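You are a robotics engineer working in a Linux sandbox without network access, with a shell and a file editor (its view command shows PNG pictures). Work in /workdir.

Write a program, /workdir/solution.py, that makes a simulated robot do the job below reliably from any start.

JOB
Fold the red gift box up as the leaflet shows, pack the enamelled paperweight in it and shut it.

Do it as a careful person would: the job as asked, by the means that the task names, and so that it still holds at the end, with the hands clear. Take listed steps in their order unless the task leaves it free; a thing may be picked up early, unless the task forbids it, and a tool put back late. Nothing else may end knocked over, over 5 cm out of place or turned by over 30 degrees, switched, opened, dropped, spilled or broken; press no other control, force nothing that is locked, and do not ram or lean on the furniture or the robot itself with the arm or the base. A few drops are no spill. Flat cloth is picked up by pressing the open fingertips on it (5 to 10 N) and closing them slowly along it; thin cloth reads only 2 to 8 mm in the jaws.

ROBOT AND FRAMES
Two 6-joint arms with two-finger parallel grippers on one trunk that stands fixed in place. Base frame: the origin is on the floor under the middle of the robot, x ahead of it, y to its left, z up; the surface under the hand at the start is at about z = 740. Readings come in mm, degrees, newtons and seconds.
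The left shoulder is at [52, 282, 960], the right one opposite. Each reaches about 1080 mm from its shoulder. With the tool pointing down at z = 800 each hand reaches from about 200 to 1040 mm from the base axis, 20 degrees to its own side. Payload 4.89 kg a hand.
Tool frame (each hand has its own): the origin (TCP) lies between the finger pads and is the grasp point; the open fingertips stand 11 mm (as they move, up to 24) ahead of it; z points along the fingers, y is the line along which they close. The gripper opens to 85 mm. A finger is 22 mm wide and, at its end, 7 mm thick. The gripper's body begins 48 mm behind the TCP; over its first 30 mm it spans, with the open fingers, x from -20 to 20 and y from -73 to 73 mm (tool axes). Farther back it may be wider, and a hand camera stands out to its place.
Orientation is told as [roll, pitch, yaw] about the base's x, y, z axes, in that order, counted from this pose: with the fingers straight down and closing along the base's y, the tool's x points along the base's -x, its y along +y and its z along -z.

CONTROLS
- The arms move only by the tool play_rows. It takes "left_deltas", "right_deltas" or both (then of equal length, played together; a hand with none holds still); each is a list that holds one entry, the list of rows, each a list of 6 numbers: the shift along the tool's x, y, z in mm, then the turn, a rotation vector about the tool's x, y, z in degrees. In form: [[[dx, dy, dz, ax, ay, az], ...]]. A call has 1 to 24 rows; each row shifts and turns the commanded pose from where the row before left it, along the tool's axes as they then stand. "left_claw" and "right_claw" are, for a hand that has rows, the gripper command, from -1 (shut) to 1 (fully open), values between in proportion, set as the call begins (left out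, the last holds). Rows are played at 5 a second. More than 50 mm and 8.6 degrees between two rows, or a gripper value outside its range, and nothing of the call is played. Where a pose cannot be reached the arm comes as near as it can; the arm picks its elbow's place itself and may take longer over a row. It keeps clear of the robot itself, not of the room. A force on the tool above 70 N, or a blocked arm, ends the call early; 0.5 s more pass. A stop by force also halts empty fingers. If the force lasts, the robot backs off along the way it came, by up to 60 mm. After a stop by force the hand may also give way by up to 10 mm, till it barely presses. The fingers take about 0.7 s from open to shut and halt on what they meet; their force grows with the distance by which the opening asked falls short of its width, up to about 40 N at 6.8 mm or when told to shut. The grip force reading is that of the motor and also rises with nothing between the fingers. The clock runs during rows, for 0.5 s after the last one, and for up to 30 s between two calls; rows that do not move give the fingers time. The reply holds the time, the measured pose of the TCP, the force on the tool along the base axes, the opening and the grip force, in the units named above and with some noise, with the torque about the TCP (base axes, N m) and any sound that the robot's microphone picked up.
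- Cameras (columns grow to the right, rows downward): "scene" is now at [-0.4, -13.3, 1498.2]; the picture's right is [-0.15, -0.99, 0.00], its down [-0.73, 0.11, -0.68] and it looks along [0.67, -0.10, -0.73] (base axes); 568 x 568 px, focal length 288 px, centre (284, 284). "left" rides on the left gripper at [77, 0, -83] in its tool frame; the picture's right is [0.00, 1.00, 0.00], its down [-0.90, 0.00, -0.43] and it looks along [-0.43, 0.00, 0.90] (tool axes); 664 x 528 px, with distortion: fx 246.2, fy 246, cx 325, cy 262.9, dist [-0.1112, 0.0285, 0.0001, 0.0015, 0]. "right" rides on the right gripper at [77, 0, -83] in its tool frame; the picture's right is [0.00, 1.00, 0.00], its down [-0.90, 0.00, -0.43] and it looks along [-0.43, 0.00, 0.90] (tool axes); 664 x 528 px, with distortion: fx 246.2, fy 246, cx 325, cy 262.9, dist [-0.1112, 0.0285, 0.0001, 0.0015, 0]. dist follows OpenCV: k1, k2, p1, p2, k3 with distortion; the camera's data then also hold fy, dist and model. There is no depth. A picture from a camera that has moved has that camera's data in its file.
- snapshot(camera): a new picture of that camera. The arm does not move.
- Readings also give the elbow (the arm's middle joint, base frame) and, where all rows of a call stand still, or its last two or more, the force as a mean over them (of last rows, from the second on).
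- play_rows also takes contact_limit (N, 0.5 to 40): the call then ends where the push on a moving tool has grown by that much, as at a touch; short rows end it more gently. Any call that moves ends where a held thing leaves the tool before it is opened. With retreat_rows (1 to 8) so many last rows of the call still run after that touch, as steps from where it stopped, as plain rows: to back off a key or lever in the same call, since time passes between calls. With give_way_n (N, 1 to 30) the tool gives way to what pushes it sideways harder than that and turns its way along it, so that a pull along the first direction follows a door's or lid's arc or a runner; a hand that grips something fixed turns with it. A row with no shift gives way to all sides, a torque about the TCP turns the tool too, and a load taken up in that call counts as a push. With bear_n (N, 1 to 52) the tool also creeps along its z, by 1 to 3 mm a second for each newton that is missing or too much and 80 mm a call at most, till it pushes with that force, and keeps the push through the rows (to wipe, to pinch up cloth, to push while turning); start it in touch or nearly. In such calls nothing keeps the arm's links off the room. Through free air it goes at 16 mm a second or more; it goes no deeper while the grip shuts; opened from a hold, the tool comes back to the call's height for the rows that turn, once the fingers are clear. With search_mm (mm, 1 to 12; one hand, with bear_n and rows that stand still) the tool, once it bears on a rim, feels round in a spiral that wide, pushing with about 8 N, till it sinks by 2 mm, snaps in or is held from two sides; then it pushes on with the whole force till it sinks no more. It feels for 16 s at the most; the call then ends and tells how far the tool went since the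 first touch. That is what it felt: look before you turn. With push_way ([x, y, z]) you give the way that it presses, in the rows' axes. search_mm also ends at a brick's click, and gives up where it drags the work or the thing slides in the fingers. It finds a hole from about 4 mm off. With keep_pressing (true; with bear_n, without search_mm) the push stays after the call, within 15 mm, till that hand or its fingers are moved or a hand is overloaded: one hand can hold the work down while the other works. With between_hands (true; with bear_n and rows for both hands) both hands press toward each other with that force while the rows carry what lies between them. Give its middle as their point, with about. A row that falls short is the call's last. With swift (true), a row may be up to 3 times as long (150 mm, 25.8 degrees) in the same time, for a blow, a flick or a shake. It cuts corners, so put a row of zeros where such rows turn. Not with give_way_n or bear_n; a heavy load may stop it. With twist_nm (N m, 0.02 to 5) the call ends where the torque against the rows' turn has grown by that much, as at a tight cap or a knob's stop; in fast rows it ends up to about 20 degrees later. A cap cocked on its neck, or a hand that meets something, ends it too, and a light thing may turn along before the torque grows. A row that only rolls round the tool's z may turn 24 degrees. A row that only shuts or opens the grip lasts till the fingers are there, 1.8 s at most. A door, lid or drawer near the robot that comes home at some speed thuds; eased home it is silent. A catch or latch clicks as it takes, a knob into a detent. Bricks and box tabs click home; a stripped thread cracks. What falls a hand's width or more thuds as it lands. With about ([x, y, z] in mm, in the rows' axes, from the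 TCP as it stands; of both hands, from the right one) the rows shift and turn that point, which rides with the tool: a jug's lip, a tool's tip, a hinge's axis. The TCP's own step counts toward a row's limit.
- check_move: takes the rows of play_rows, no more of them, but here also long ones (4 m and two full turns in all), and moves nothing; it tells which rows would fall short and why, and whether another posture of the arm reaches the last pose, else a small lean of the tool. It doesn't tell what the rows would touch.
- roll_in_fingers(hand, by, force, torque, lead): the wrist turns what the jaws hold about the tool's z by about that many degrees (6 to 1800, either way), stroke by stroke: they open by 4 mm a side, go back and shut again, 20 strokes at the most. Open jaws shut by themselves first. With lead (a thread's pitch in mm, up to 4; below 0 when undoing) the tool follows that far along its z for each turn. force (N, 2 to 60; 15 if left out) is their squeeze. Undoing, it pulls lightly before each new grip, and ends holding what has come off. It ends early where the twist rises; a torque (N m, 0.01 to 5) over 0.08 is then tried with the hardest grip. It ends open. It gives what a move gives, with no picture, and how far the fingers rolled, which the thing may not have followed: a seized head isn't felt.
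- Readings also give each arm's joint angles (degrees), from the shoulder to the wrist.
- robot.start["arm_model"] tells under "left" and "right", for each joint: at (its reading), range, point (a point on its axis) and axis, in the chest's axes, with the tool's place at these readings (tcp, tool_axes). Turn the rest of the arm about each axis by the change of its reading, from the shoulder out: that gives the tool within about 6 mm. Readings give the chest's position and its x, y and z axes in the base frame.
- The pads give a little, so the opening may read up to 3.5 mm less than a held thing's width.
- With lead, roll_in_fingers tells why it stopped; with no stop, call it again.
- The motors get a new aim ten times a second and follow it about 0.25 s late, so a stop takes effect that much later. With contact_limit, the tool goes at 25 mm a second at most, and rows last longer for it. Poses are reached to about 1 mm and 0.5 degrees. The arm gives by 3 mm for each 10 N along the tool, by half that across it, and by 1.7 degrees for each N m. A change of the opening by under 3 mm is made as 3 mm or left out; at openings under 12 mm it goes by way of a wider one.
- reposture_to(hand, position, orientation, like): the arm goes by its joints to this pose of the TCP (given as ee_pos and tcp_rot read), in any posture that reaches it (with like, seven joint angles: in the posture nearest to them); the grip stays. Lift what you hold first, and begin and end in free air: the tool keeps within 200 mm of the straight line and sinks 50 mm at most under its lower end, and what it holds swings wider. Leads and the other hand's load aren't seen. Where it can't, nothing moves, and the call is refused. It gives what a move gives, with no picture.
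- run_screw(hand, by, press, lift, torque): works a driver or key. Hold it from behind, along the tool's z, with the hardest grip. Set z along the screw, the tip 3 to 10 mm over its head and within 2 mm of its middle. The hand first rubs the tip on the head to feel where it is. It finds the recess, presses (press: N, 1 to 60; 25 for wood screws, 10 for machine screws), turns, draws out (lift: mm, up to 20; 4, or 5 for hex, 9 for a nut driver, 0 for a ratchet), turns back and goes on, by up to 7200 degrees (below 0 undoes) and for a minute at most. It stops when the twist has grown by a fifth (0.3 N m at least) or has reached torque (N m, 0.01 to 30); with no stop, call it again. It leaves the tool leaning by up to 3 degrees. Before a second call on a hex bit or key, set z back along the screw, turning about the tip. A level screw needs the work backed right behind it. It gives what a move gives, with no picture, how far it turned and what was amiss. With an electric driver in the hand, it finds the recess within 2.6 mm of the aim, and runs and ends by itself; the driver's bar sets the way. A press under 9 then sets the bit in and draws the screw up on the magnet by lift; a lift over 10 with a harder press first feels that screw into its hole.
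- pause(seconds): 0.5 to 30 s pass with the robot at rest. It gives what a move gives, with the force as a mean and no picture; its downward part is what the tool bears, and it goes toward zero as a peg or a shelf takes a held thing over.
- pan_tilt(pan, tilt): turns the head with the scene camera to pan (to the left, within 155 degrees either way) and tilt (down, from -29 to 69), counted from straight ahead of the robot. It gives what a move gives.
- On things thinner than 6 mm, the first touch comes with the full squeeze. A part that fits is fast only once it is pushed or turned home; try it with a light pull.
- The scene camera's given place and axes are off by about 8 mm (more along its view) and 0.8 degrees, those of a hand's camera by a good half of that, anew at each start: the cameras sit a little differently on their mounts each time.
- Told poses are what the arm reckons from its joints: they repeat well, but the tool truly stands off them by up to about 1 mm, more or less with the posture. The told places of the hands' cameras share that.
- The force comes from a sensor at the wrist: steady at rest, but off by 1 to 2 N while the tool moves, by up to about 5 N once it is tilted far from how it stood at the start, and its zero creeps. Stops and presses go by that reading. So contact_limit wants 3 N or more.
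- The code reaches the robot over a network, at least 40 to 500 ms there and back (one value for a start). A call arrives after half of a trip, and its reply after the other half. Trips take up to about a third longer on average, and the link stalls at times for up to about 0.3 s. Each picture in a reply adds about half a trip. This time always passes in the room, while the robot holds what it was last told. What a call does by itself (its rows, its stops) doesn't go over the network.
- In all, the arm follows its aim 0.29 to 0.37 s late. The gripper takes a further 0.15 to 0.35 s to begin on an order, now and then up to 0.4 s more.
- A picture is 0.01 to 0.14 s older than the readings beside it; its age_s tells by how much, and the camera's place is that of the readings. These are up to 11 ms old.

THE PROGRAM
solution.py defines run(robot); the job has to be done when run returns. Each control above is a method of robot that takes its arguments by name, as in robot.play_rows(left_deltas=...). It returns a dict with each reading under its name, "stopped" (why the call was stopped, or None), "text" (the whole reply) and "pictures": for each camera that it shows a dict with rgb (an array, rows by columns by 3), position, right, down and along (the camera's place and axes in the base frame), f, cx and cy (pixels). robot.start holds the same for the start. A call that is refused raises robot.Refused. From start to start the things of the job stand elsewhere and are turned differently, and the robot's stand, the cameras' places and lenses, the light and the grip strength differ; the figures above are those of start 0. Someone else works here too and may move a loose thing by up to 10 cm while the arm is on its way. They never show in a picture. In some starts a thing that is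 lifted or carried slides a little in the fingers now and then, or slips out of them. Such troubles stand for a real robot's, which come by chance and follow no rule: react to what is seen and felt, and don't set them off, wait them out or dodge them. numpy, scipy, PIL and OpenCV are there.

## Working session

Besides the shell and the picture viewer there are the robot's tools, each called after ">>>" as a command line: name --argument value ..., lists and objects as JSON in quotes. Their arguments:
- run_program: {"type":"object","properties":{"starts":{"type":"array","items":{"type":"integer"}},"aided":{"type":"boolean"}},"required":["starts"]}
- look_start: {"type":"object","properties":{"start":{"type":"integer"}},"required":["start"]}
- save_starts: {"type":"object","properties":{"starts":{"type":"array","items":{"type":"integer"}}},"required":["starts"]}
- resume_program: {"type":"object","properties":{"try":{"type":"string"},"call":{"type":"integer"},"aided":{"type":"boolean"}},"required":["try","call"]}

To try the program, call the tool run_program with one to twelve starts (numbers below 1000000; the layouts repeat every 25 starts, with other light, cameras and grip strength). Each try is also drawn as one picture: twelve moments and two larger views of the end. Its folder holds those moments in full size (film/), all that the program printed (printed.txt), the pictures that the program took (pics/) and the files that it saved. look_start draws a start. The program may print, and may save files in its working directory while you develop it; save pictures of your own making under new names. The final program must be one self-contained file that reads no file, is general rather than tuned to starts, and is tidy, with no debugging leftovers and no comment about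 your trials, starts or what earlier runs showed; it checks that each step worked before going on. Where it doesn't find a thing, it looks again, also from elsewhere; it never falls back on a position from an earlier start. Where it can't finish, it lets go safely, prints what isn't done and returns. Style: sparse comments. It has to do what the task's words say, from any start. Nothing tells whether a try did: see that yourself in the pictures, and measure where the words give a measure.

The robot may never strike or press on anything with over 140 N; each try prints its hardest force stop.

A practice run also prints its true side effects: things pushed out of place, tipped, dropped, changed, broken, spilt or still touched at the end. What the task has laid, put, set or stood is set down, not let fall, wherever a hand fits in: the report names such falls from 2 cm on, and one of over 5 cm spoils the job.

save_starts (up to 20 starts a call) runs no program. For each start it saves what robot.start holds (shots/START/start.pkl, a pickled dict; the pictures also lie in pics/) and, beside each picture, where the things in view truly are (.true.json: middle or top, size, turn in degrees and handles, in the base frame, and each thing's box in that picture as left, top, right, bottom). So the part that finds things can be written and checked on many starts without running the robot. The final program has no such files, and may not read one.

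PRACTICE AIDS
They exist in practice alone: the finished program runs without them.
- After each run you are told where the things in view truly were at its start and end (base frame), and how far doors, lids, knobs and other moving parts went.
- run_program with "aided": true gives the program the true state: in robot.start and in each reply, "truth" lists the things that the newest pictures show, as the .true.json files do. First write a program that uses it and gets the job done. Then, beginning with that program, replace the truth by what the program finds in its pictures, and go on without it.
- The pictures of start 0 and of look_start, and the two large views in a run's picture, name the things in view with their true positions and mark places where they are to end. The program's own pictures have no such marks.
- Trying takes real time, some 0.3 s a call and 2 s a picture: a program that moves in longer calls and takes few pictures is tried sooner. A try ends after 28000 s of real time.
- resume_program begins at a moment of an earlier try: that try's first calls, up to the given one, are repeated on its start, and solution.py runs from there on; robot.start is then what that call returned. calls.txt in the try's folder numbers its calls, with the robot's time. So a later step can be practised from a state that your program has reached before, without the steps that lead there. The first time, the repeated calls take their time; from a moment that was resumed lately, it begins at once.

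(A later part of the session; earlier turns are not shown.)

>>> run_program --starts '[37,39,43,48]' --aided true

```text
start 37: the program ran to its end; ended at 1227 s after 580 calls; force stops 0; side effects: none; picture: runs/075_start37/film.png
truly, at the start (base frame, mm): red gift box middle [392.0, 5.0, 741.0], turned 17.0 degrees; enamelled paperweight middle [424.0, -205.0, 751.0], turned -6.0 degrees; red gift box inside top [392.0, 6.0, 743.0], turned 17.0 degrees; box leaflet middle [702.0, 27.0, 873.0], turned -109.0 degrees; red gift box right back ear middle [477.0, 113.0, 741.0], turned to 0.0 degrees (shut 90.0, open 0.0); red gift box right side middle [500.0, 39.0, 741.0], turned to 0.0 degrees (shut 90.0, open 0.0); red gift box right lid wing middle [444.0, 182.0, 741.0], turned to 0.0 degrees (shut 90.0, open 0.0); red gift box right front ear middle [524.0, -38.0, 741.0], turned to -0.0 degrees (shut 90.0, open 0.0); red gift box back wall middle [369.0, 80.0, 741.0], turned to -0.0 degrees (shut 90.0, open 0.0); red gift box lid middle [347.0, 149.0, 741.0], turned to -0.0 degrees (shut 90.0, open 0.0); red gift box front wall middle [416.0, -70.0, 741.0], turned to -0.0 degrees (shut 90.0, open 0.0); red gift box lid flap middle [327.0, 215.0, 741.0], turned to 0.0 degrees (shut 90.0, open 0.0); red gift box wall top middle [423.0, -94.0, 741.0], turned to -0.0 degrees (shut 90.0, open 0.0); red gift box inner wall middle [430.0, -117.0, 741.0], turned to -0.0 degrees (shut 90.0, open 0.0); red gift box left back ear middle [261.0, 45.0, 741.0], turned to 0.0 degrees (shut 90.0, open 0.0); red gift box left lid wing middle [249.0, 121.0, 741.0], turned to 0.0 degrees (shut 90.0, open 0.0)
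truly, at the end (base frame, mm): red gift box middle [517.0, 263.0, 741.0], turned -1.0 degrees; enamelled paperweight middle [424.0, -206.0, 751.0], turned -6.0 degrees; red gift box inside top [517.0, 265.0, 743.0], turned -1.0 degrees; red gift box left back ear middle [450.0, 317.0, 763.0], turned to 92.3 degrees (shut 90.0, open 0.0); red gift box left side middle [425.0, 265.0, 763.0], turned to 89.8 degrees (shut 90.0, open 0.0); red gift box left lid wing middle [416.0, 419.0, 742.0], turned to 0.3 degrees (shut 90.0, open 0.0); red gift box inner wall middle [516.0, 199.0, 792.0], turned to 40.6 degrees (shut 90.0, open 0.0); red gift box back wall middle [518.0, 342.0, 742.0], turned to 0.3 degrees (shut 90.0, open 0.0); red gift box lid middle [518.0, 415.0, 742.0], turned to -0.4 degrees (shut 90.0, open 0.0); red gift box left front ear middle [451.0, 213.0, 763.0], turned to 93.4 degrees (shut 90.0, open 0.0); red gift box right back ear middle [585.0, 315.0, 764.0], turned to 92.2 degrees (shut 90.0, open 0.0); red gift box lid flap middle [519.0, 483.0, 742.0], turned to 0.1 degrees (shut 90.0, open 0.0); red gift box wall top middle [515.0, 180.0, 778.0], turned to 57.0 degrees (shut 90.0, open 0.0); red gift box front wall middle [516.0, 193.0, 758.0], turned to 49.7 degrees (shut 90.0, open 0.0); red gift box right side middle [609.0, 262.0, 763.0], turned to 87.8 degrees (shut 90.0, open 0.0); red gift box right front ear middle [581.0, 211.0, 764.0], turned to 94.2 degrees (shut 90.0, open 0.0)
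truly, parts that move: red gift box right back ear turns from 90 (shut) to 0 (open) degrees: 0 at the start, -27.9 to 158.1 on the way, 92.2 at the end; red gift box right side turns from 90 (shut) to 0 (open) degrees: 0 at the start, 0 to 146.6 on the way, 87.8 at the end; red gift box right lid wing turns from 90 (shut) to 0 (open) degrees: 0 at the start, 0 to 0.5 on the way, 0.3 at the end; red gift box right front ear turns from 90 (shut) to 0 (open) degrees: -0 at the start, -28 to 158.7 on the way, 94.2 at the end; red gift box back wall turns from 90 (shut) to 0 (open) degrees: -0 at the start, -0.5 to 1 on the way, 0.3 at the end; red gift box lid turns from 90 (shut) to 0 (open) degrees: -0 at the start, -0.5 to 0.2 on the way, -0.4 at the end; red gift box front wall turns from 90 (shut) to 0 (open) degrees: -0 at the start, -0.2 to 90.8 on the way, 49.7 at the end; red gift box lid flap turns from 90 (shut) to 0 (open) degrees: 0 at the start, 0 to 0.1 on the way, 0.1 at the end
side-: FAULT 2 self.arms.move(hand, *map(against, np.arange(over, 13,  | front ear+: FAULT 3 if self.arms.move(hand, *(at(*p) for p in sweep),  | front ear-: FAULT 1 self.arms.descend(hand, at(142, 66)) | back ear+: FAULT 3 if self.arms.move(hand, *(at(*p) for p in sweep), r | back ear-: FAULT 3 if self.arms.move(hand, *(at(*p) for p in sweep), r | front wall: FAULT 9 arms.move(hand, outer_tip(-58.5, max(width - 6, 8) | front wall: the tabs did not click home | front wall: the tabs did not click home | front wall: the tabs did not click home | front wall: the tabs did not click home | Not done: front wall, back wall, wing+, wing-, flap, pack, shut
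fw=50 wt=57 iw=41 s+=88 fe+=94 be+=92 s-=90 fe-=93 be-=92

start 39: the program ran to its end; ended at 1008 s after 556 calls; force stops 0; side effects: none; picture: runs/075_start39/film.png
truly, at the start (base frame, mm): red gift box middle [763.0, 113.0, 741.0], turned 28.0 degrees; enamelled paperweight middle [794.0, -257.0, 751.0], turned -36.0 degrees; red gift box inside top [762.0, 115.0, 743.0], turned 28.0 degrees; red gift box left lid wing middle [600.0, 200.0, 741.0], turned to 0.0 degrees (shut 90.0, open 0.0); red gift box lid flap middle [659.0, 307.0, 741.0], turned to 0.0 degrees (shut 90.0, open 0.0); red gift box lid middle [692.0, 247.0, 741.0], turned to -0.0 degrees (shut 90.0, open 0.0); red gift box left back ear middle [627.0, 128.0, 741.0], turned to 0.0 degrees (shut 90.0, open 0.0); red gift box back wall middle [726.0, 182.0, 741.0], turned to -0.0 degrees (shut 90.0, open 0.0); red gift box right lid wing middle [781.0, 297.0, 741.0], turned to 0.0 degrees (shut 90.0, open 0.0); red gift box left side middle [663.0, 60.0, 741.0], turned to 0.0 degrees (shut 90.0, open 0.0); red gift box right back ear middle [826.0, 235.0, 741.0], turned to 0.0 degrees (shut 90.0, open 0.0); red gift box right side middle [863.0, 167.0, 741.0], turned to 0.0 degrees (shut 90.0, open 0.0); red gift box left front ear middle [701.0, -11.0, 741.0], turned to -0.0 degrees (shut 90.0, open 0.0); red gift box front wall middle [800.0, 44.0, 741.0], turned to -0.0 degrees (shut 90.0, open 0.0); red gift box wall top middle [812.0, 22.0, 741.0], turned to -0.0 degrees (shut 90.0, open 0.0)
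truly, at the end (base frame, mm): red gift box middle [675.0, 73.0, 741.0], turned 0.0 degrees; enamelled paperweight middle [794.0, -257.0, 751.0], turned -36.0 degrees; red gift box inside top [675.0, 75.0, 743.0], turned 0.0 degrees; red gift box left lid wing middle [573.0, 227.0, 742.0], turned to 0.4 degrees (shut 90.0, open 0.0); red gift box lid flap middle [676.0, 293.0, 742.0], turned to 0.1 degrees (shut 90.0, open 0.0); red gift box left back ear middle [607.0, 125.0, 764.0], turned to 92.7 degrees (shut 90.0, open 0.0); red gift box lid middle [676.0, 224.0, 742.0], turned to -0.1 degrees (shut 90.0, open 0.0); red gift box left side middle [583.0, 73.0, 763.0], turned to 87.0 degrees (shut 90.0, open 0.0)
truly, parts that move: red gift box left lid wing turns from 90 (shut) to 0 (open) degrees: 0 at the start, 0 to 0.5 on the way, 0.4 at the end; red gift box lid flap turns from 90 (shut) to 0 (open) degrees: 0 at the start, 0 to 0.1 on the way, 0.1 at the end; red gift box lid turns from 90 (shut) to 0 (open) degrees: -0 at the start, -0.1 to 0.2 on the way, -0.1 at the end; red gift box left back ear turns from 90 (shut) to 0 (open) degrees: 0 at the start, -26.9 to 157.6 on the way, 92.7 at the end; red gift box back wall turns from 90 (shut) to 0 (open) degrees: -0 at the start, -0.5 to 0.5 on the way, 0.1 at the end; red gift box right lid wing turns from 90 (shut) to 0 (open) degrees: 0 at the start, 0 to 0.5 on the way, 0.3 at the end; red gift box left side turns from 90 (shut) to 0 (open) degrees: 0 at the start, 0 to 145.6 on the way, 87 at the end; red gift box right back ear turns from 90 (shut) to 0 (open) degrees: 0 at the start, -27.9 to 156.4 on the way, 91 at the end
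side-: FAULT 4 self.arms.rise(hand, self.height) | side+: FAULT 4 self.arms.rise(hand, self.height) | front ear+: FAULT 3 if self.arms.move(hand, *(at(*p) for p in sweep),  | front ear-: FAULT 2 self.arms.descend(hand, at(142, 66)) | back ear+: FAULT 1 self.arms.descend(hand, at(142, 66)) | back ear-: FAULT 5 self.arms.rise(hand, self.height) | front wall: FAULT 2 arms.move(hand, *(face(*p) for p in [(-144, 3), (- | front wall: the fingertip found no edge | front wall: the fingertip found no edge | front wall: the fingertip found no edge | front wall: the fingertip found no edge | Not done: front wall, back wall, wing+, wing-, flap, pack, shut
fw=43 wt=40 iw=1 s+=87 fe+=90 be+=91 s-=87 fe-=91 be-=93

start 43: the program ran to its end; ended at 925 s after 553 calls; force stops 0; side effects: none; picture: runs/075_start43/film.png
truly, at the start (base frame, mm): red gift box middle [446.0, 128.0, 741.0], turned -37.0 degrees; enamelled paperweight middle [544.0, -141.0, 751.0], turned -38.0 degrees; red gift box inside top [447.0, 130.0, 743.0], turned -37.0 degrees; red gift box right front ear middle [488.0, -4.0, 741.0], turned to -0.0 degrees (shut 90.0, open 0.0); red gift box lid flap middle [578.0, 304.0, 741.0], turned to 0.0 degrees (shut 90.0, open 0.0); red gift box lid middle [537.0, 249.0, 741.0], turned to -0.0 degrees (shut 90.0, open 0.0); red gift box right side middle [537.0, 60.0, 741.0], turned to 0.0 degrees (shut 90.0, open 0.0); red gift box right lid wing middle [620.0, 190.0, 741.0], turned to 0.0 degrees (shut 90.0, open 0.0); red gift box left lid wing middle [456.0, 313.0, 741.0], turned to 0.0 degrees (shut 90.0, open 0.0); red gift box inner wall middle [369.0, 26.0, 741.0], turned to -0.0 degrees (shut 90.0, open 0.0); red gift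 box wall top middle [384.0, 46.0, 741.0], turned to -0.0 degrees (shut 90.0, open 0.0); red gift box front wall middle [399.0, 66.0, 741.0], turned to -0.0 degrees (shut 90.0, open 0.0); box leaflet middle [822.0, 110.0, 873.0], turned -102.0 degrees; red gift box back wall middle [493.0, 191.0, 741.0], turned to -0.0 degrees (shut 90.0, open 0.0); red gift box right back ear middle [583.0, 122.0, 741.0], turned to 0.0 degrees (shut 90.0, open 0.0); red gift box left back ear middle [402.0, 258.0, 741.0], turned to 0.0 degrees (shut 90.0, open 0.0)
truly, at the end (base frame, mm): red gift box middle [518.0, 137.0, 741.0], turned 7.0 degrees; enamelled paperweight middle [544.0, -141.0, 751.0], turned -38.0 degrees; red gift box inside top [518.0, 139.0, 743.0], turned 7.0 degrees; red gift box lid flap middle [491.0, 355.0, 742.0], turned to 0.1 degrees (shut 90.0, open 0.0); red gift box left lid wing middle [398.0, 277.0, 742.0], turned to 0.4 degrees (shut 90.0, open 0.0); red gift box lid middle [500.0, 287.0, 742.0], turned to -0.2 degrees (shut 90.0, open 0.0); red gift box left back ear middle [444.0, 180.0, 764.0], turned to 94.1 degrees (shut 90.0, open 0.0); red gift box back wall middle [509.0, 215.0, 742.0], turned to 0.1 degrees (shut 90.0, open 0.0); red gift box right lid wing middle [601.0, 302.0, 742.0], turned to 0.4 degrees (shut 90.0, open 0.0); red gift box right back ear middle [578.0, 197.0, 762.0], turned to 91.7 degrees (shut 90.0, open 0.0); red gift box left side middle [427.0, 126.0, 763.0], turned to 88.0 degrees (shut 90.0, open 0.0); red gift box right side middle [608.0, 148.0, 763.0], turned to 91.9 degrees (shut 90.0, open 0.0); red gift box left front ear middle [460.0, 79.0, 764.0], turned to 94.5 degrees (shut 90.0, open 0.0); red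 gift box inner wall middle [529.0, 45.0, 796.0], turned to 0.9 degrees (shut 90.0, open 0.0); red gift box right front ear middle [588.0, 93.0, 762.0], turned to 90.9 degrees (shut 90.0, open 0.0); red gift box front wall middle [527.0, 64.0, 755.0], turned to 39.0 degrees (shut 90.0, open 0.0)
truly, parts that move: red gift box right front ear turns from 90 (shut) to 0 (open) degrees: -0 at the start, -70 to 154.2 on the way, 90.9 at the end; red gift box lid flap turns from 90 (shut) to 0 (open) degrees: 0 at the start, 0 to 0.1 on the way, 0.1 at the end; red gift box lid turns from 90 (shut) to 0 (open) degrees: -0 at the start, -0.2 to 0.3 on the way, -0.2 at the end; red gift box right side turns from 90 (shut) to 0 (open) degrees: 0 at the start, 0 to 157.9 on the way, 91.9 at the end; red gift box right lid wing turns from 90 (shut) to 0 (open) degrees: 0 at the start, 0 to 0.5 on the way, 0.4 at the end; red gift box left lid wing turns from 90 (shut) to 0 (open) degrees: 0 at the start, 0 to 0.5 on the way, 0.4 at the end; red gift box inner wall turns from 90 (shut) to 0 (open) degrees: -0 at the start, -1 to 14.8 on the way, 0.9 at the end; red gift box wall top turns from 90 (shut) to 0 (open) degrees: -0 at the start, -0.5 to 87.3 on the way, 43.9 at the end
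side-: FAULT 3 self.arms.move(hand, *map(against, np.arange(over, 64,  | side+: FAULT 2 self.arms.move(hand, *map(against, np.arange(over, 13,  | front ear+: FAULT 4 self.arms.move(hand, at(54, 33), at(42, 41), at(38 | front ear-: FAULT 4 self.arms.move(hand, at(54, 33), at(42, 41), at(38 | back ear+: FAULT 1 self.arms.descend(hand, at(142, 66)) | back ear-: FAULT 3 if self.arms.move(hand, *(at(*p) for p in sweep), r | front wall: FAULT 2 arms.move(hand, *(face(*p) for p in [(-144, 3), (- | front wall: the fingertip found no edge | front wall: the fingertip found no edge | front wall: the fingertip found no edge | front wall: the fingertip found no edge | Not done: front wall, back wall, wing+, wing-, flap, pack, shut
fw=39 wt=44 iw=1 s+=92 fe+=91 be+=92 s-=88 fe-=94 be-=94

start 48: the program ran to its end; ended at 1435 s after 759 calls; force stops 0; side effects: none; picture: runs/075_start48/film.png
truly, at the start (base frame, mm): red gift box middle [753.0, 86.0, 741.0], turned 33.0 degrees; enamelled paperweight middle [682.0, -225.0, 751.0], turned -107.0 degrees; red gift box inside top [752.0, 88.0, 743.0], turned 33.0 degrees; red gift box lid flap middle [633.0, 271.0, 741.0], turned to 0.0 degrees (shut 90.0, open 0.0); red gift box right lid wing middle [755.0, 271.0, 741.0], turned to 0.0 degrees (shut 90.0, open 0.0); red gift box lid middle [670.0, 213.0, 741.0], turned to -0.0 degrees (shut 90.0, open 0.0); red gift box right back ear middle [805.0, 213.0, 741.0], turned to 0.0 degrees (shut 90.0, open 0.0); red gift box back wall middle [710.0, 152.0, 741.0], turned to -0.0 degrees (shut 90.0, open 0.0); red gift box left lid wing middle [583.0, 159.0, 741.0], turned to 0.0 degrees (shut 90.0, open 0.0); red gift box left back ear middle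 [616.0, 90.0, 741.0], turned to 0.0 degrees (shut 90.0, open 0.0); red gift box right side middle [848.0, 148.0, 741.0], turned to 0.0 degrees (shut 90.0, open 0.0); red gift box left side middle [658.0, 25.0, 741.0], turned to 0.0 degrees (shut 90.0, open 0.0)
truly, at the end (base frame, mm): 
truly, parts that move: red gift box lid flap turns from 90 (shut) to 0 (open) degrees: 0 at the start, -7.3 to 105.3 on the way, 87.8 at the end; red gift box right lid wing turns from 90 (shut) to 0 (open) degrees: 0 at the start, -0.4 to 159.2 on the way, 92.8 at the end; red gift box lid turns from 90 (shut) to 0 (open) degrees: -0 at the start, -1.2 to 91.4 on the way, 91.4 at the end; red gift box right back ear turns from 90 (shut) to 0 (open) degrees: 0 at the start, -29 to 156.2 on the way, 89.2 at the end; red gift box back wall turns from 90 (shut) to 0 (open) degrees: -0 at the start, -0.1 to 91.3 on the way, 86.9 at the end; red gift box left lid wing turns from 90 (shut) to 0 (open) degrees: 0 at the start, 0 to 167.5 on the way, 97.4 at the end; red gift box left back ear turns from 90 (shut) to 0 (open) degrees: 0 at the start, -31.1 to 157.5 on the way, 89.3 at the end; red gift box right side turns from 90 (shut) to 0 (open) degrees: 0 at the start, 0 to 146.8 on the way, 88.9 at the end
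side-: FAULT 3 self.arms.move(hand, *map(against, np.arange(over, 64,  | side+: FAULT 3 self.arms.move(hand, *map(against, np.arange(over, 64,  | front ear+: FAULT 2 self.arms.descend(hand, at(142, 66)) | front ear-: FAULT 2 self.arms.descend(hand, at(142, 66)) | back ear+: FAULT 2 self.arms.descend(hand, at(142, 66)) | back ear-: FAULT 1 self.arms.descend(hand, at(142, 66)) | back wall: FAULT 2 self.pinch(hand, at(0), 'side wall') | wing+: FAULT 3 self.pinch(hand, at(angle), 'wing') | wing-: FAULT 10 arms.grip(hand, 20) | flap: FAULT 2 self.pinch(hand, on_flap(bend), name) | shut: FAULT 6 if self.box.angles['back wall'] + self.box.angles['lid']
fw=89 wt=82 iw=97 bw=87 l=91 fl=88 s+=89 fe+=90 be+=89 w+=93 s-=90 fe-=90 be-=89 w-=97
```

```bash
cd /workdir && wc -l src/* && cat src/f_job.py
```

```text
  171 src/a_geom.py
  188 src/b_vision.py
  129 src/c_scene.py
  175 src/d_arms.py
  144 src/e_plan.py
  744 src/f_job.py
 1551 total


# ---------------------------------------------------------------- the job

ROLL = ('front wall', 'wall top', 'inner wall')


class Job:
    def __init__(self, robot):
        self.robot, self.arms = robot, Arms(robot)
        self.mounts = {name: np.zeros(6) for name in MOUNT_ERROR}
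        self.box = self.table = self.pin = None
        self.done, self.tried = [], []
        self.height, self.margin, self.dropped = HOVER, 2, False

    def agenda(self):
        sides = ['side-', 'side+'] if not self.box or abs(wrap(self.box.yaw)) < 90 else ['side+', 'side-']
        return [task for task in ['find'] + sides + AFTER_SIDES if task not in self.done]

    def do(self, task):
        kind = task.rstrip('+-')
        if kind == 'find':
            self.find()
        else:
            self.make_room()
            {'side': self.fold_side, 'front ear': self.fold_ear, 'back ear': self.fold_ear, 'front wall': self.roll_front,
             'back wall': self.raise_back, 'wing': self.fold_wing, 'flap': self.fold_flap,
             'pack': self.pack, 'shut': self.shut}[kind](task)
        self.done.append(task)

    # ---- looking

    def view(self, camera):
        return View(camera, self.robot.snapshot(camera=camera)['pictures'][camera], self.mounts[camera])

    def outlooks(self):
        """Views of the table, each from somewhere else."""
        self.park()
        yield self.view('scene')
        pan, tilt = self.robot.start['head pan, tilt']
        for aside in (25, -25):
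            self.robot.pan_tilt(pan=pan + aside, tilt=tilt)
            view = self.view('scene')
            self.robot.pan_tilt(pan=pan, tilt=tilt)
            yield view
        for hand, k in SIGN.items():
            self.arms.settle(hand, np.array([600, 100 * k, TABLE + 320, 180, -10, 0]), opening=85)
            view = self.view(hand)
            self.park()
            yield view

    def locate(self, view, guess, shift=128, twist=40):
        """The box in a view, sought ever farther from a guess; None if too little of it shows."""
        def fits(box):
            hits, share = agreement(view, box)
            return hits >= 28 and share > 0.75

        def trials():
            yield [fit_box([view], guess, spans=spans) for spans in ((5, 3, 2), (12, 6, 3, 2), (16, 12, 8, 5, 3, 2))]
            searched = search_box(view, guess, shift, twist)
            yield [searched]
            sides = [side for side in ('side+', 'side-') if side in guess.angles]
            yield [fit_box([view], box.bent({side: angle}), spans=(5, 3, 2))
                   for box in (guess, searched) for side in sides for angle in (70, 76, 82, 88, 94)]

        for boxes in trials():
            if any(map(fits, boxes)):
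                return best_fit(view, filter(fits, boxes))
        return None

    def look(self, hand, tolerance=20):
        """Correct the box's place with a hand's camera; while it is pinned, a poor view may pass."""
        view = self.view(hand)
        seen = self.locate(view, self.box)
        if seen:
            expected, self.box = self.box, seen
            if seen.gap(expected) > tolerance:
                raise Trouble('the box has moved')
        elif self.pin is None:
            raise Trouble('the box is not seen where it should be')
        return view

    def survey(self):
        """Find the box again, first from afar and then from above."""
        for view in self.outlooks():
            rough = self.locate(view, self.box) or self.locate(view, self.box, 200, 180) or self.box
            scene = view if view.name == 'scene' else self.view('scene')
            hand = LEFT if rough.origin[1] > 0 else RIGHT
            self.arms.settle(hand, within_reach(hand, np.r_[rough.world(MIDDLE) + [-50, 0, 210], 180, 0, 0]), opening=85)
            above = self.view(hand)
            seen = list(filter(None, (self.locate(above, guess) for guess in (rough, self.box))))
            if seen:
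                self.box = best_fit(above, seen)
                if self.agenda()[0] not in ('pack', 'shut'):
                    self.table = Table(scene, self.box)
                return
            self.park()
        raise Trouble('the box is not to be seen')

    def find(self):
        """Find the blank, and use its known outline to calibrate all three cameras."""
        for mount in self.mounts.values():
            mount[:] = 0
        self.box = next(filter(None, (find_blank(view) for view in self.outlooks())), None)
        if not self.box:
            raise Trouble('the blank is not to be seen')
        scene, views = self.view('scene'), []
        rough = fit_box([scene], self.box)
        for hand, k in SIGN.items():
            for offset in [(-20, 90 * k, 130, *leaning(90 * k, 20)), (-10, 0, 140, 180, 0, 0),
                           (-50, -70 * k, 160, -90 * k, 0, 0), (-90, 20 * k, 180, 180, -15, 0)]:
                self.arms.settle(hand, within_reach(hand, np.r_[self.box.world(MIDDLE), 0, 0, 0] + offset), opening=85)
                views.append(self.view(hand))
                self.box = search_box(views[-1], self.box, 64, 5)
            self.park()
        scene.mount[:3] = scene.axes @ (self.box.world(MIDDLE) - rough.world(MIDDLE))
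        self.box = fit_box(views + [scene], self.box, calibrate=True, spans=(16, 10, 6, 3, 2))
        if min(agreement(view, self.box)[1] for view in views + [scene]) < 0.85:
            raise Trouble('the views of the blank disagree')
        self.table = Table(scene, self.box)

    # ---- getting about

    def lift_clear(self, hand):
        arms, self.pin = self.arms, None
        if 1.5 < arms.width(hand) < 8:
            arms.grip(hand, 30)
        pose = arms.aim[hand]
        if arms.width(hand) > 8 and np.linalg.norm(pose[4:]) > 20 and pose[2] < TABLE + self.height - 10:
            arms.move(hand, within_reach(hand, pose - np.r_[50 * tool_axes(pose)[:, 2], 0, 0, 0]))
        arms.rise(hand, self.height)

    def let_go(self):
        for hand in sorted(SIGN, key=lambda hand: -self.arms.measured(hand)[2]):
            self.lift_clear(hand)

    def retire(self, hand, aside=ASIDE, height=290):
        self.lift_clear(hand)
        spot = within_reach(hand, np.array([430, aside * SIGN[hand], TABLE + height, 180 - 60 * SIGN[hand], 0, 0]))
        if np.linalg.norm(self.arms.aim[hand][:3] - spot[:3]) > 20:
            clear = within_reach(hand, self.arms.aim[hand] + [0, 0, 20, 0, 0, 0])
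            self.arms.settle(hand, clear, at_height(spot, max(clear[2] - TABLE, height)), spot)

    def park(self):
        """Both hands out of the scene camera's way; one that the other blocks goes second."""
        hands = sorted(SIGN, key=lambda hand: SIGN[hand] * self.arms.aim[hand][1])
        with suppress(OutOfReach):
            self.let_go()
            self.retire(hands[0])
        for hand in hands[::-1]:
            self.retire(hand)

    def step_aside(self, hand, *places, gap=290):
        """Take a hand out of the other's way, to its own side of the box and of these places."""
        k = SIGN[hand]
        aside = gap + max(k * place.world(MIDDLE)[1] for place in (self.box, *places))
        if k * self.arms.aim[hand][1] > aside - 20:
            self.lift_clear(hand)
        elif hand == RIGHT and aside > ASIDE:
            self.retire(hand)
        else:
            self.retire(hand, aside, self.height + 20)

    def hover(self, hand, spot, opening=0):
        self.arms.rise(hand, self.height)
        if self.pin is None:
            self.step_aside(OTHER[hand])
        self.arms.settle(hand, at_height(self.box.pose(*spot), self.height), opening=opening)
        return self.look(hand)

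    def hold(self, hand, spot, force):
        """Pin the card with shut fingertips; the push stays while the other hand works."""
        self.hover(hand, spot)
        pose = self.box.pose(*spot)
        self.arms.descend(hand, pose + [0, 0, 16, 0, 0, 0])
        before = self.arms.force(hand)
        self.arms.move(hand, pose + [0, 0, 9, 0, 0, 0], step=4)
        self.arms.bear(hand, force, keep_pressing=True)
        strain = (self.arms.force(hand) - before)[:2]
        self.arms.bear(hand, force, self.arms.aim[hand] + np.r_[0.25 * strain, 0, 0, 0, 0], keep_pressing=True)
        if (self.arms.force(hand) - before)[2] < force / 2 or abs(self.arms.measured(hand)[2] - pose[2] - 6) > 7:
            raise Trouble('the holding hand found no firm card')

    def pinch(self, hand, pose, what):
        if self.arms.settle(hand, pose, step=10, contact_limit=6):
            raise Trouble(f'the fingers landed on the {what}')
        self.arms.grip(hand, 0)
        if not 1.5 < self.arms.width(hand) < 8:
            self.arms.grip(hand, 30)
            raise Trouble(f'the fingers missed the {what}')

    def take_station(self, task, force=40, opening=0):
        """Set one hand to hold the box and the other over its work; returns the station and the worker's view."""
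        def merit(way):
            spare = leeway(self.table, way, self.box.origin[None, :2], self.box.yaw)[0]
            return spare > 0, -self.tried.count((task, way.worker)), spare

        station = max(stations(task, self.box.yaw), key=merit)
        self.tried.append((task, station.worker))
        if station.hold is None:
            self.let_go()
            self.step_aside(OTHER[station.worker], gap=450)
        elif self.pin is None or not np.allclose(self.pin, station.hold, atol=3):
            self.let_go()
            self.hold(OTHER[station.worker], station.hold, force)
            self.pin = station.hold
        return station, self.hover(station.worker, station.spots[0], opening)

    # ---- moving the box to where both hands reach it

    def make_room(self):
        tasks = self.agenda()
        count = 2 if tasks[0] == 'pack' and not self.dropped else 1
        urgent, later = tasks[:count], tasks[count:]

        def spare(place):
            return min(best_leeway(self.table, task, place.origin[None, :2], place.yaw)[0] for task in urgent)

        for _ in range(5):
            if spare(self.box) >= self.margin:
                return
            ends = [end for end in ENDS if 'side' + end in self.done]
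            if ends:
                goal = choose_place(self.table, self.box, urgent, later, range(-20, 21, 5), self.margin)
            else:
                goal = choose_place(self.table, self.box, urgent, [], [self.box.yaw], self.margin)
            if spare(goal) < spare(self.box) + 5:
                break
            self.let_go()
            if ends:
                self.carry(goal, ends)
            else:
                self.slide(goal)
        if spare(self.box) < -15:
            raise Trouble('there is no room to work')

    def slide(self, goal):
        """Draw the flat blank toward a place with a fingertip; it follows only part of the way."""
        shift = self.box.local(goal.origin)
        way = shift / np.linalg.norm(shift)
        start = MIDDLE + 25 * way
        finish = start + min(np.linalg.norm(shift) / 0.6, 90) * way
        hand, tool = max(((hand, leaning(180 - 50 * k - self.box.yaw, lean)) for hand, k in SIGN.items() for lean in (0, 25)),
                         key=lambda option: min(reach(option[0], self.box.pose(*p, *option[1])) for p in (start, finish)))
        self.hold(hand, (*start, *tool), 12)
        self.arms.bear(hand, 12, self.arms.aim[hand] + np.r_[self.box.axes @ (finish - start), 0, 0, 0], step=8)
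        self.arms.rise(hand, self.height)
        self.box = self.box.moved(self.box.child(*0.6 * (finish - start)[:2], 0))
        self.look(hand, tolerance=np.inf)

    def carry(self, goal, ends):
        hand, grip, way = plan_carry(self.table, self.box, goal, ends, 28 if 'pack' in self.done else 14)
        self.step_aside(OTHER[hand], *way, gap=330)
        self.hover(hand, grip, opening=30)
        self.arms.descend(hand, self.box.pose(*grip))
        self.arms.grip(hand, 0)
        if not 1.5 < self.arms.width(hand) < 8:
            self.arms.grip(hand, 30)
            raise Trouble('the fingers missed the side wall')
        try:
            blocked = self.arms.move(hand, *(place.pose(*grip) + [0, 0, 1.5, 0, 0, 0] for place in [self.box] + way),
                                     step=15, carrying=True, contact_limit=12)
        finally:
            x, y, _, azimuth, _, _ = self.arms.measured(hand)
            self.box = self.box.moved(Place(x, y, azimuth - grip[3], TABLE).child(-grip[0], 0, 0))
            self.arms.grip(hand, 30)
        if blocked:
            raise Trouble('the box met something')
        self.arms.rise(hand, self.height)
        self.look(hand, tolerance=60)

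    # ---- folding

    def lift_edge(self, hand, at, length, push, top):
        """Press a fingertip against a flat panel's cut edge and lift the panel by friction.

        at(u, z) is the pose with the finger's face u out from the hinge and its end z above the table."""
        arms = self.arms
        outward = at(1, 0)[:3] - at(0, 0)[:3]

        def height():
            return arms.measured(hand)[2] - TABLE

        arms.descend(hand, at(length + 6, 4.5))
        free = arms.force(hand)
        # A panel that juts far over the table's edge droops.
        skim = 0.7 if self.table.support(at(length - 11, 0)) > -20 else -5
        for depth in (-1.8, -2.6, -3.4):
            arms.move(hand, at(length + 6, depth), step=1, rest=2)
            if (arms.force(hand) - free)[2] > 2.5:
                skim = height() + 0.8
                break
        u, z, pressure, retakes = length + 2, skim + 0.3, 0.0, 3
        arms.move(hand, at(length + 6, z), at(u, z), step=3, rest=1)
        while pressure < push - 1.5:
            if u < length - 14:
                arms.move(hand, at(u + 3, 8), at(length + 7, 8))
                raise Trouble('the fingertip found no edge')
            if pressure > 2.5 and height() > skim + 0.45 and retakes:
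                u, retakes = u + 0.3 * pressure + 0.7, retakes - 1
            else:
                u -= np.clip(0.3 * (push - pressure), 0.5, 2)
            z += np.clip(0.7 * (skim - height()), -0.6, 0.6)
            arms.move(hand, at(u, z), rest=1)
            pressure = (arms.force(hand) - free) @ outward
        hinge = u + 0.3 * pressure - length
        arms.move(hand, *(at(hinge + (length - 0.3 * push) * c + 1.2 * s, z + (length - 0.4 * push) * s + 1.2 * (1 - c))
                          for c, s in map(cs, np.arange(3.5, top + 0.1, 3.5))), step=4)
        lifted = np.linalg.norm(arms.force(hand) - free) > 4
        c, s = cs(top)
        arms.move(hand, at(length * c + 8, length * s + 8), at(length + 7, length * s + 8))
        if not lifted:
            raise Trouble('the edge slipped off the fingertip')

    def check_angles(self, hand, least):
        """Look at panels that were just bent; each has to stand at its least angle or more."""
< truncated lines 325-447 >
...wall')
        self.box = match_cover(view, self.box)
        return view

    def raise_back(self, task):
        """Tip the tray up onto its back wall and set it down again; the cover comes halfway up with it."""
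        arms, station = self.arms, self.take_station(task)[0]
        hand, end = station.worker, np.sign(station.spots[1][0])

        def at(angle, out=0):
            return self.box.pose(*tipped(end, angle, out))

        arms.settle(hand, at(0, 110), at(0, 60), opening=30)
        self.pinch(hand, at(0), 'side wall')
        self.box.loose.add(task)
        self.height = 180
        arms.move(hand, *map(at, np.linspace(0, 97, 20)), rest=1, carrying=True)
        arms.pause(5)
        arms.move(hand, *map(at, np.linspace(97, 0, 20)), rest=1, carrying=True, contact_limit=15)
        arms.grip(hand, 30)
        arms.move(hand, at(0, 70))
        self.box.angles.update(RAISED)
        self.see_cover(LEFT)
        if self.box.angles['back wall'] < 35:
            raise Trouble('the cover sank back')

    def fold_wing(self, name):
        """Twist a wing inward between the fingers, then squeeze it against the lid."""
        arms, hand, s = self.arms, self.take_station(name, 48, 85)[0].worker, ENDS[name[-1]]

        def at(angle, y=170):
            return self.box.pose(*on_wing(name, self.box.angles, angle, y))

        def on_lid(x, off, y=172):
            return self.box.pose(*astride('lid', self.box.angles, s * x, y, off))

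        angle = 0
        if name in self.box.loose:
            arms.move(hand, on_lid(66, 20, 260), opening=70, rest=2)
            angle = read_angle(self.look(hand), self.box, name)
        self.box.loose.add(name)
        if angle < 50:
            arms.settle(hand, at(angle, 215), opening=50)
            self.pinch(hand, at(angle), 'wing')
            arms.move(hand, *map(at, np.linspace(angle, 128, 17)), rest=5)
            arms.move(hand, *map(at, range(120, 63, -8)))
            arms.grip(hand, 24)
            arms.move(hand, at(64, 225))
        if angle < 85:
            arms.settle(hand, on_lid(130, -2, 225), on_lid(130, -2), opening=40)
            arms.move(hand, on_lid(86, -2), step=8, rest=1)
            arms.grip(hand, 20)
            arms.move(hand, on_lid(80, 8.5), on_lid(62, 8.5), step=5, rest=1)
            squeeze = 14.5 if angle < 70 else 12.0
            arms.move(hand, on_lid(62, squeeze / 2 - 1.5), step=2, opening=squeeze, rest=3)
            arms.pause(3)
            arms.move(hand, on_lid(66, 20), step=5, opening=70, rest=2)
            arms.move(hand, on_lid(66, 20, 260), rest=1)
        self.box.angles[name] = 90
        self.check_angles(hand, {name: 82})

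    def fold_flap(self, name):
        """Pinch the flap and turn it about its crease. It is left underbent: its spring keeps the lid shut."""
        arms, hand = self.arms, self.take_station(name, 48, 85)[0].worker
        bend = read_angle(self.see_cover(hand), self.box, name) if name in self.box.loose else 0
        rest = np.array([self.box.angles['back wall'], self.box.angles['lid']])

        def on_flap(angle, y=219.5):
            wall, lid = rest + (np.array([32, 0]) - rest) * max(angle - 50, 0) / 53
            return self.box.pose(*astride(name, {'back wall': wall, 'lid': lid, name: angle}, 0, y))

        self.box.loose.add(name)
        if bend < 45:
            arms.settle(hand, on_flap(bend, 260), opening=50)
            self.pinch(hand, on_flap(bend), name)
            arms.move(hand, *map(on_flap, np.linspace(bend, 103, 16)), rest=1)
            arms.pause(5)
            arms.move(hand, *map(on_flap, np.linspace(103, 55, 8)), rest=1)
            arms.grip(hand, 30)
            arms.move(hand, on_flap(55, 270))
        self.box.angles[name] = 57
        if read_angle(self.see_cover(hand), self.box, name) < 35:
            raise Trouble('the flap sprang back')
        self.box.loose.discard(name)

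    # ---- packing

    def floor_at(self, place):
        """Height of what lies under a place: the bottom of the box or the table."""
        return TABLE + CARD * (np.abs(self.box.local(place.origin)[:2]) < [91, 54]).all()

    def seek_weight(self):
        """Look in and before the box, then everywhere; what the scene camera shows is checked from above."""
        view = self.hover(RIGHT, (0, -40, 0, 180), opening=75)
        weight = find_weight(view, self.table, self.box.child(0, -90, 0), 140, self.dropped)
        if weight:
            return weight
        for view in self.outlooks():
            weight = find_weight(view, self.table, Place(650, 0, 0, TABLE), 520)
            if weight and view.name == 'scene':
                x, y, _ = weight.origin
                hand, above = LEFT if y > 50 else RIGHT, np.array([x - 50, np.clip(y, -ASIDE, ASIDE), TABLE + 300, 180, 0, 0])
                self.arms.settle(hand, within_reach(hand, above), opening=75)
                weight = find_weight(self.view(hand), self.table, weight, 150)
            if weight:
                return weight
            self.park()
        raise Trouble('the paperweight is not to be seen')

    def pack(self, task):
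        """Lay the paperweight before the box, look at both again, then lift it in."""
        moved = None
        for _ in range(9):
            weight, moved = moved or self.seek_weight(), None
            ends = self.box.local(weight.world([[65, 0, 0], [-65, 0, 0]]))[:, :2]
            (x, y), flat = ends.mean(0), weight.lie != 'on edge'
            if flat and (np.abs(ends - [0, 5]) < [78, 22]).all():
                return
            if not flat and self.floor_at(weight) > TABLE and y < -24:
                self.draw_off_wall(weight)
                continue
            if self.floor_at(weight) > TABLE or (flat and (np.abs(ends - [0, -135]) < [160, 35]).all()):
                goal = self.box.child(0, 1, 0)
            elif abs(x) < 110 and -100 < y < 0:
                self.carry(self.box.child(0, 130 + y, 0), ENDS)
                continue
            else:
                goal = max((self.box.child(x, -140, 0) for x in (0, 30, 60)),
                           key=lambda place: min(self.table.support(place.origin), self.table.clearance(place.origin) - 30, 50))
            hand, grip, flip = choose_grip(weight, goal)
            seen = self.home_in(hand, weight, grip)
            if seen and seen.gap(weight) < 40:
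                self.shift_weight(hand, grip, seen, goal, flip)
            else:
                moved = seen
        raise Trouble('the paperweight does not come to lie in the box')

    def draw_off_wall(self, weight):
        """No finger fits between the front wall and a paperweight on edge against it; a fingertip on top draws it in."""
        arms, above = self.arms, at_height(weight.pose(0, 0, 0, 180), 50)
        arms.move(RIGHT, at_height(above, self.height), opening=0)
        arms.descend(RIGHT, above)
        arms.move(RIGHT, at_height(above, 43), step=2, rest=1)
        arms.move(RIGHT, at_height(above, 44) + np.r_[self.box.axes @ [0, 32, 0], 0, 0, 0], step=4, contact_limit=20)

    def home_in(self, hand, weight, grip):
        """Come down on the paperweight look by look, as long as it stays; returns where it was last seen."""
        arms, seen = self.arms, weight
        self.step_aside(OTHER[hand], weight, gap=350)
        arms.rise(hand, self.height)
        arms.move(hand, within_reach(hand, at_height(weight.pose(*grip), self.height)))
        for height in (HOVER, 60, 45):
            arms.settle(hand, at_height(seen.pose(*grip), max(height, 41 + grip[2])), opening=75)
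            seen.origin[2] = self.floor_at(seen)
            seen = find_weight(self.view(hand), self.table, seen, 130, self.dropped)
            if not seen or seen.gap(weight) >= 40:
                break
        return seen

    def pick(self, hand, weight, grip):
        arms = self.arms
        width = 22 if weight.lie == 'on edge' else 42
        arms.move(hand, at_height(weight.pose(*grip), 48), opening=width + 22, rest=1)
        arms.descend(hand, weight.pose(*grip), careful_from=48)
        arms.grip(hand, 0)
        if abs(arms.width(hand) - width) > 5:
            arms.grip(hand, width + 22)
            raise Trouble('the fingers missed the paperweight')

    def shift_weight(self, hand, grip, weight, goal, flip):
        """Carry the paperweight just above the table, and higher only across the front wall."""
        arms = self.arms
        self.pick(hand, weight, grip)
        # One that has rolled off the front wall stands with its enamel away from it.
        enamel = (weight.lie == 'on edge') * (1 if weight.origin[2] > TABLE else -1)
        goal, opening = goal.child(0, 22 * enamel, flip), arms.width(hand) + 14
        goal.origin[2] = self.floor_at(goal)
        start, end = weight.pose(*grip), goal.pose(*grip)
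        (x, y, _), (x2, y2, _) = self.box.local([weight.origin, goal.origin])
        if goal.origin[2] > weight.origin[2]:
            way = [(x, y, 12)] * 2 + [(x2, -104, 12)] + [(x2, -100, 47)] * 2 + [(x2, -88, 51)] * 2 + [(x2, -15, 51), (x2, y2, 38)]
        else:
            way = [(x, y, 12), (x, min(y, y2), 12), (x2, y2, 12)]
        way = [np.r_[self.box.world(np.add(spot, [0, 0, grip[2]])), (start if k < 2 else end)[3:]] for k, spot in enumerate(way)]
        try:
            arms.move(hand, *way, step=20, carrying=True)
            self.lower(hand, end[2])
        except Trouble:
            self.dropped = True
            if arms.width(hand) > 15:
                nearest = np.argmin([np.linalg.norm((pose - arms.aim[hand])[:2]) for pose in way[::-1]])
                arms.move(hand, *way[::-1][nearest:], step=20, carrying=True)
                self.lower(hand, start[2])
            raise
        finally:
            arms.grip(hand, opening)
        if enamel:
            top = end + [0, 0, 31, 0, 0, 0]
            arms.move(hand, top, top, top - np.r_[self.box.axes @ [0, 42 * enamel, 0], 0, 0, 0], step=8, rest=2)
        arms.rise(hand, 110)

    def lower(self, hand, z):
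        arms = self.arms
        for limit in (4, 6, 8):
            if arms.width(hand) < 15:
                raise Trouble('the paperweight slipped out')
            arms.move(hand, at_height(arms.aim[hand], z - TABLE - 3), step=5, contact_limit=limit, carrying=True)
            if arms.measured(hand)[2] < z + 4:
                break
        if arms.measured(hand)[2] > z + 17:
            raise Trouble('something is in the way of the paperweight')

    # ---- shutting

    def cover_finger(self, y, z):
        """Left hand, open and leaning: its upper finger at (y, z), its lower one behind the back wall."""
        (c, s), short = cs(35), short_tips(60)
        return self.box.pose(0, y + 33.5 * c - short * s, z - 33.5 * s - short * c, 180, 0, 35)

    def ajar(self, angle):
        c, s = cs(angle)
        return self.cover_finger(6.5, 41 + 50 * s / c + (1.35 + 3.5 * abs(cs(angle - 35)[1])) / c)

    def swing_cover(self):
        def on_lid(wall, lid, out, clear=0):
            (c, s), (c2, s2) = cs(wall), cs(wall + lid)
            off = clear + 1.35 + 3.5 * abs(cs(145 - wall - lid)[1])
            return self.cover_finger(56.5 + 43.1 * c + out * c2 + off * s2, 1.35 + 43.1 * s + out * s2 - off * c2)

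        wall, lid = self.box.angles['back wall'], self.box.angles['lid']
        self.arms.settle(LEFT, on_lid(wall, lid, 120, 50), on_lid(wall, lid, 88, 20), opening=60)
        path = [(wall, lid, 88), (60, 13, 88), (75, 15, 88), (88, 17, 88), (90, 30, 80), (90, 43, 62)]
        self.arms.move(LEFT, *(on_lid(max(w, wall), max(a, lid), out) for w, a, out in path), self.ajar(42), step=10, rest=1)

    def tuck_flap(self):
        """Push the flap in behind the front wall while the lid comes down; tells whether it stayed there."""
        arms = self.arms

        def face(y, z):
            return self.box.pose(0, y - 10.9, z - 1.5, -90, 0, -8)

        arms.settle(RIGHT, face(-85, 66), step=15)
        arms.move(LEFT, self.ajar(30), step=6, rest=1)
        arms.move(RIGHT, *(face(*p) for p in [(-70, 66), (-66, 63), (-62, 58), (-56, 54), (-50, 52), (-43.5, 51.5)]), step=4, rest=1)
        arms.move(LEFT, *map(self.ajar, (25, 20, 16, 12)), step=2, rest=2)
        arms.move(RIGHT, face(-56, 54), face(-62, 90), step=10)
        arms.move(RIGHT, self.box.pose(0, -62, 105, 180))
        view = self.view(RIGHT)
        lines = self.box.world([[(x, y, 45) for y in range(-85, -45)] for x in (-88, -60, -40, -20)])
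        corner, *middle = (sample(view.redness, view.project(lines)) > RED).argmax(1)
        return np.median(middle) > corner - 5

    def shut(self, task):
        """The left hand swings the cover over, the right tucks the flap in and presses the lid down."""
        arms = self.arms
        self.take_station(task, force=25)
        self.swing_cover()
        self.pin = None
        arms.settle(RIGHT, self.box.pose(0, -70, 62, *leaning(-90, 30)), step=15)
        for _ in range(3):
            if self.box.angles['back wall'] + self.box.angles['lid'] > 160 or self.tuck_flap():
                break
            arms.move(RIGHT, self.box.pose(0, -110, 105, -90, 0, -8))
            arms.move(LEFT, self.ajar(42), step=6)
        else:
            self.leave_cover(42)
            raise Trouble('the flap will not go in')
        arms.move(LEFT, self.ajar(8), step=2)
        arms.settle(RIGHT, self.box.pose(0, -62, 105, -90, 0, -8), self.box.pose(0, -38, 70, -90, 0, -8))
        arms.move(RIGHT, self.box.pose(0, -36, 48, -90, 0, -8), step=3, rest=3)
        arms.move(RIGHT, self.box.pose(0, -38, 60, -90, 0, -8), self.box.pose(0, -80, 130, -90, 0, -8), step=15)
        self.box.angles['flap'] = 90
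        self.leave_cover(8)
        if self.box.angles['back wall'] + self.box.angles['lid'] < 174:
            self.box.angles['flap'] = 50
            raise Trouble('the lid stands open')

    def leave_cover(self, angle):
        """Take the left hand off the lid and see where that comes to rest."""
        for y, z, step in ((8, 8, 5), (120, 110, 20)):
            self.arms.move(LEFT, self.ajar(angle) + np.r_[self.box.axes @ [0, y, z], 0, 0, 0], step=step)
        self.arms.rise(LEFT, self.height)
        self.arms.pause(3)
        self.see_cover(RIGHT, (-70, -40, 0, 180))


def run(robot):
    job = Job(robot)
    failures = []
    while job.agenda():
        task = job.agenda()[0]
        try:
            if failures[-1:] == [task] and task != 'find':
                job.survey()
            job.do(task)
        except (Trouble, robot.Refused) as trouble:
            print(f'{task}: {trouble}')
            failures.append(task)
            job.margin += 15 * isinstance(trouble, OutOfReach)
            if failures.count(task) > 4:
                print('Not done:', ', '.join(job.agenda()))
                break
    try:
        job.park()
    except (Trouble, robot.Refused) as trouble:
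        print(f'The hands could not be parked: {trouble}')
```

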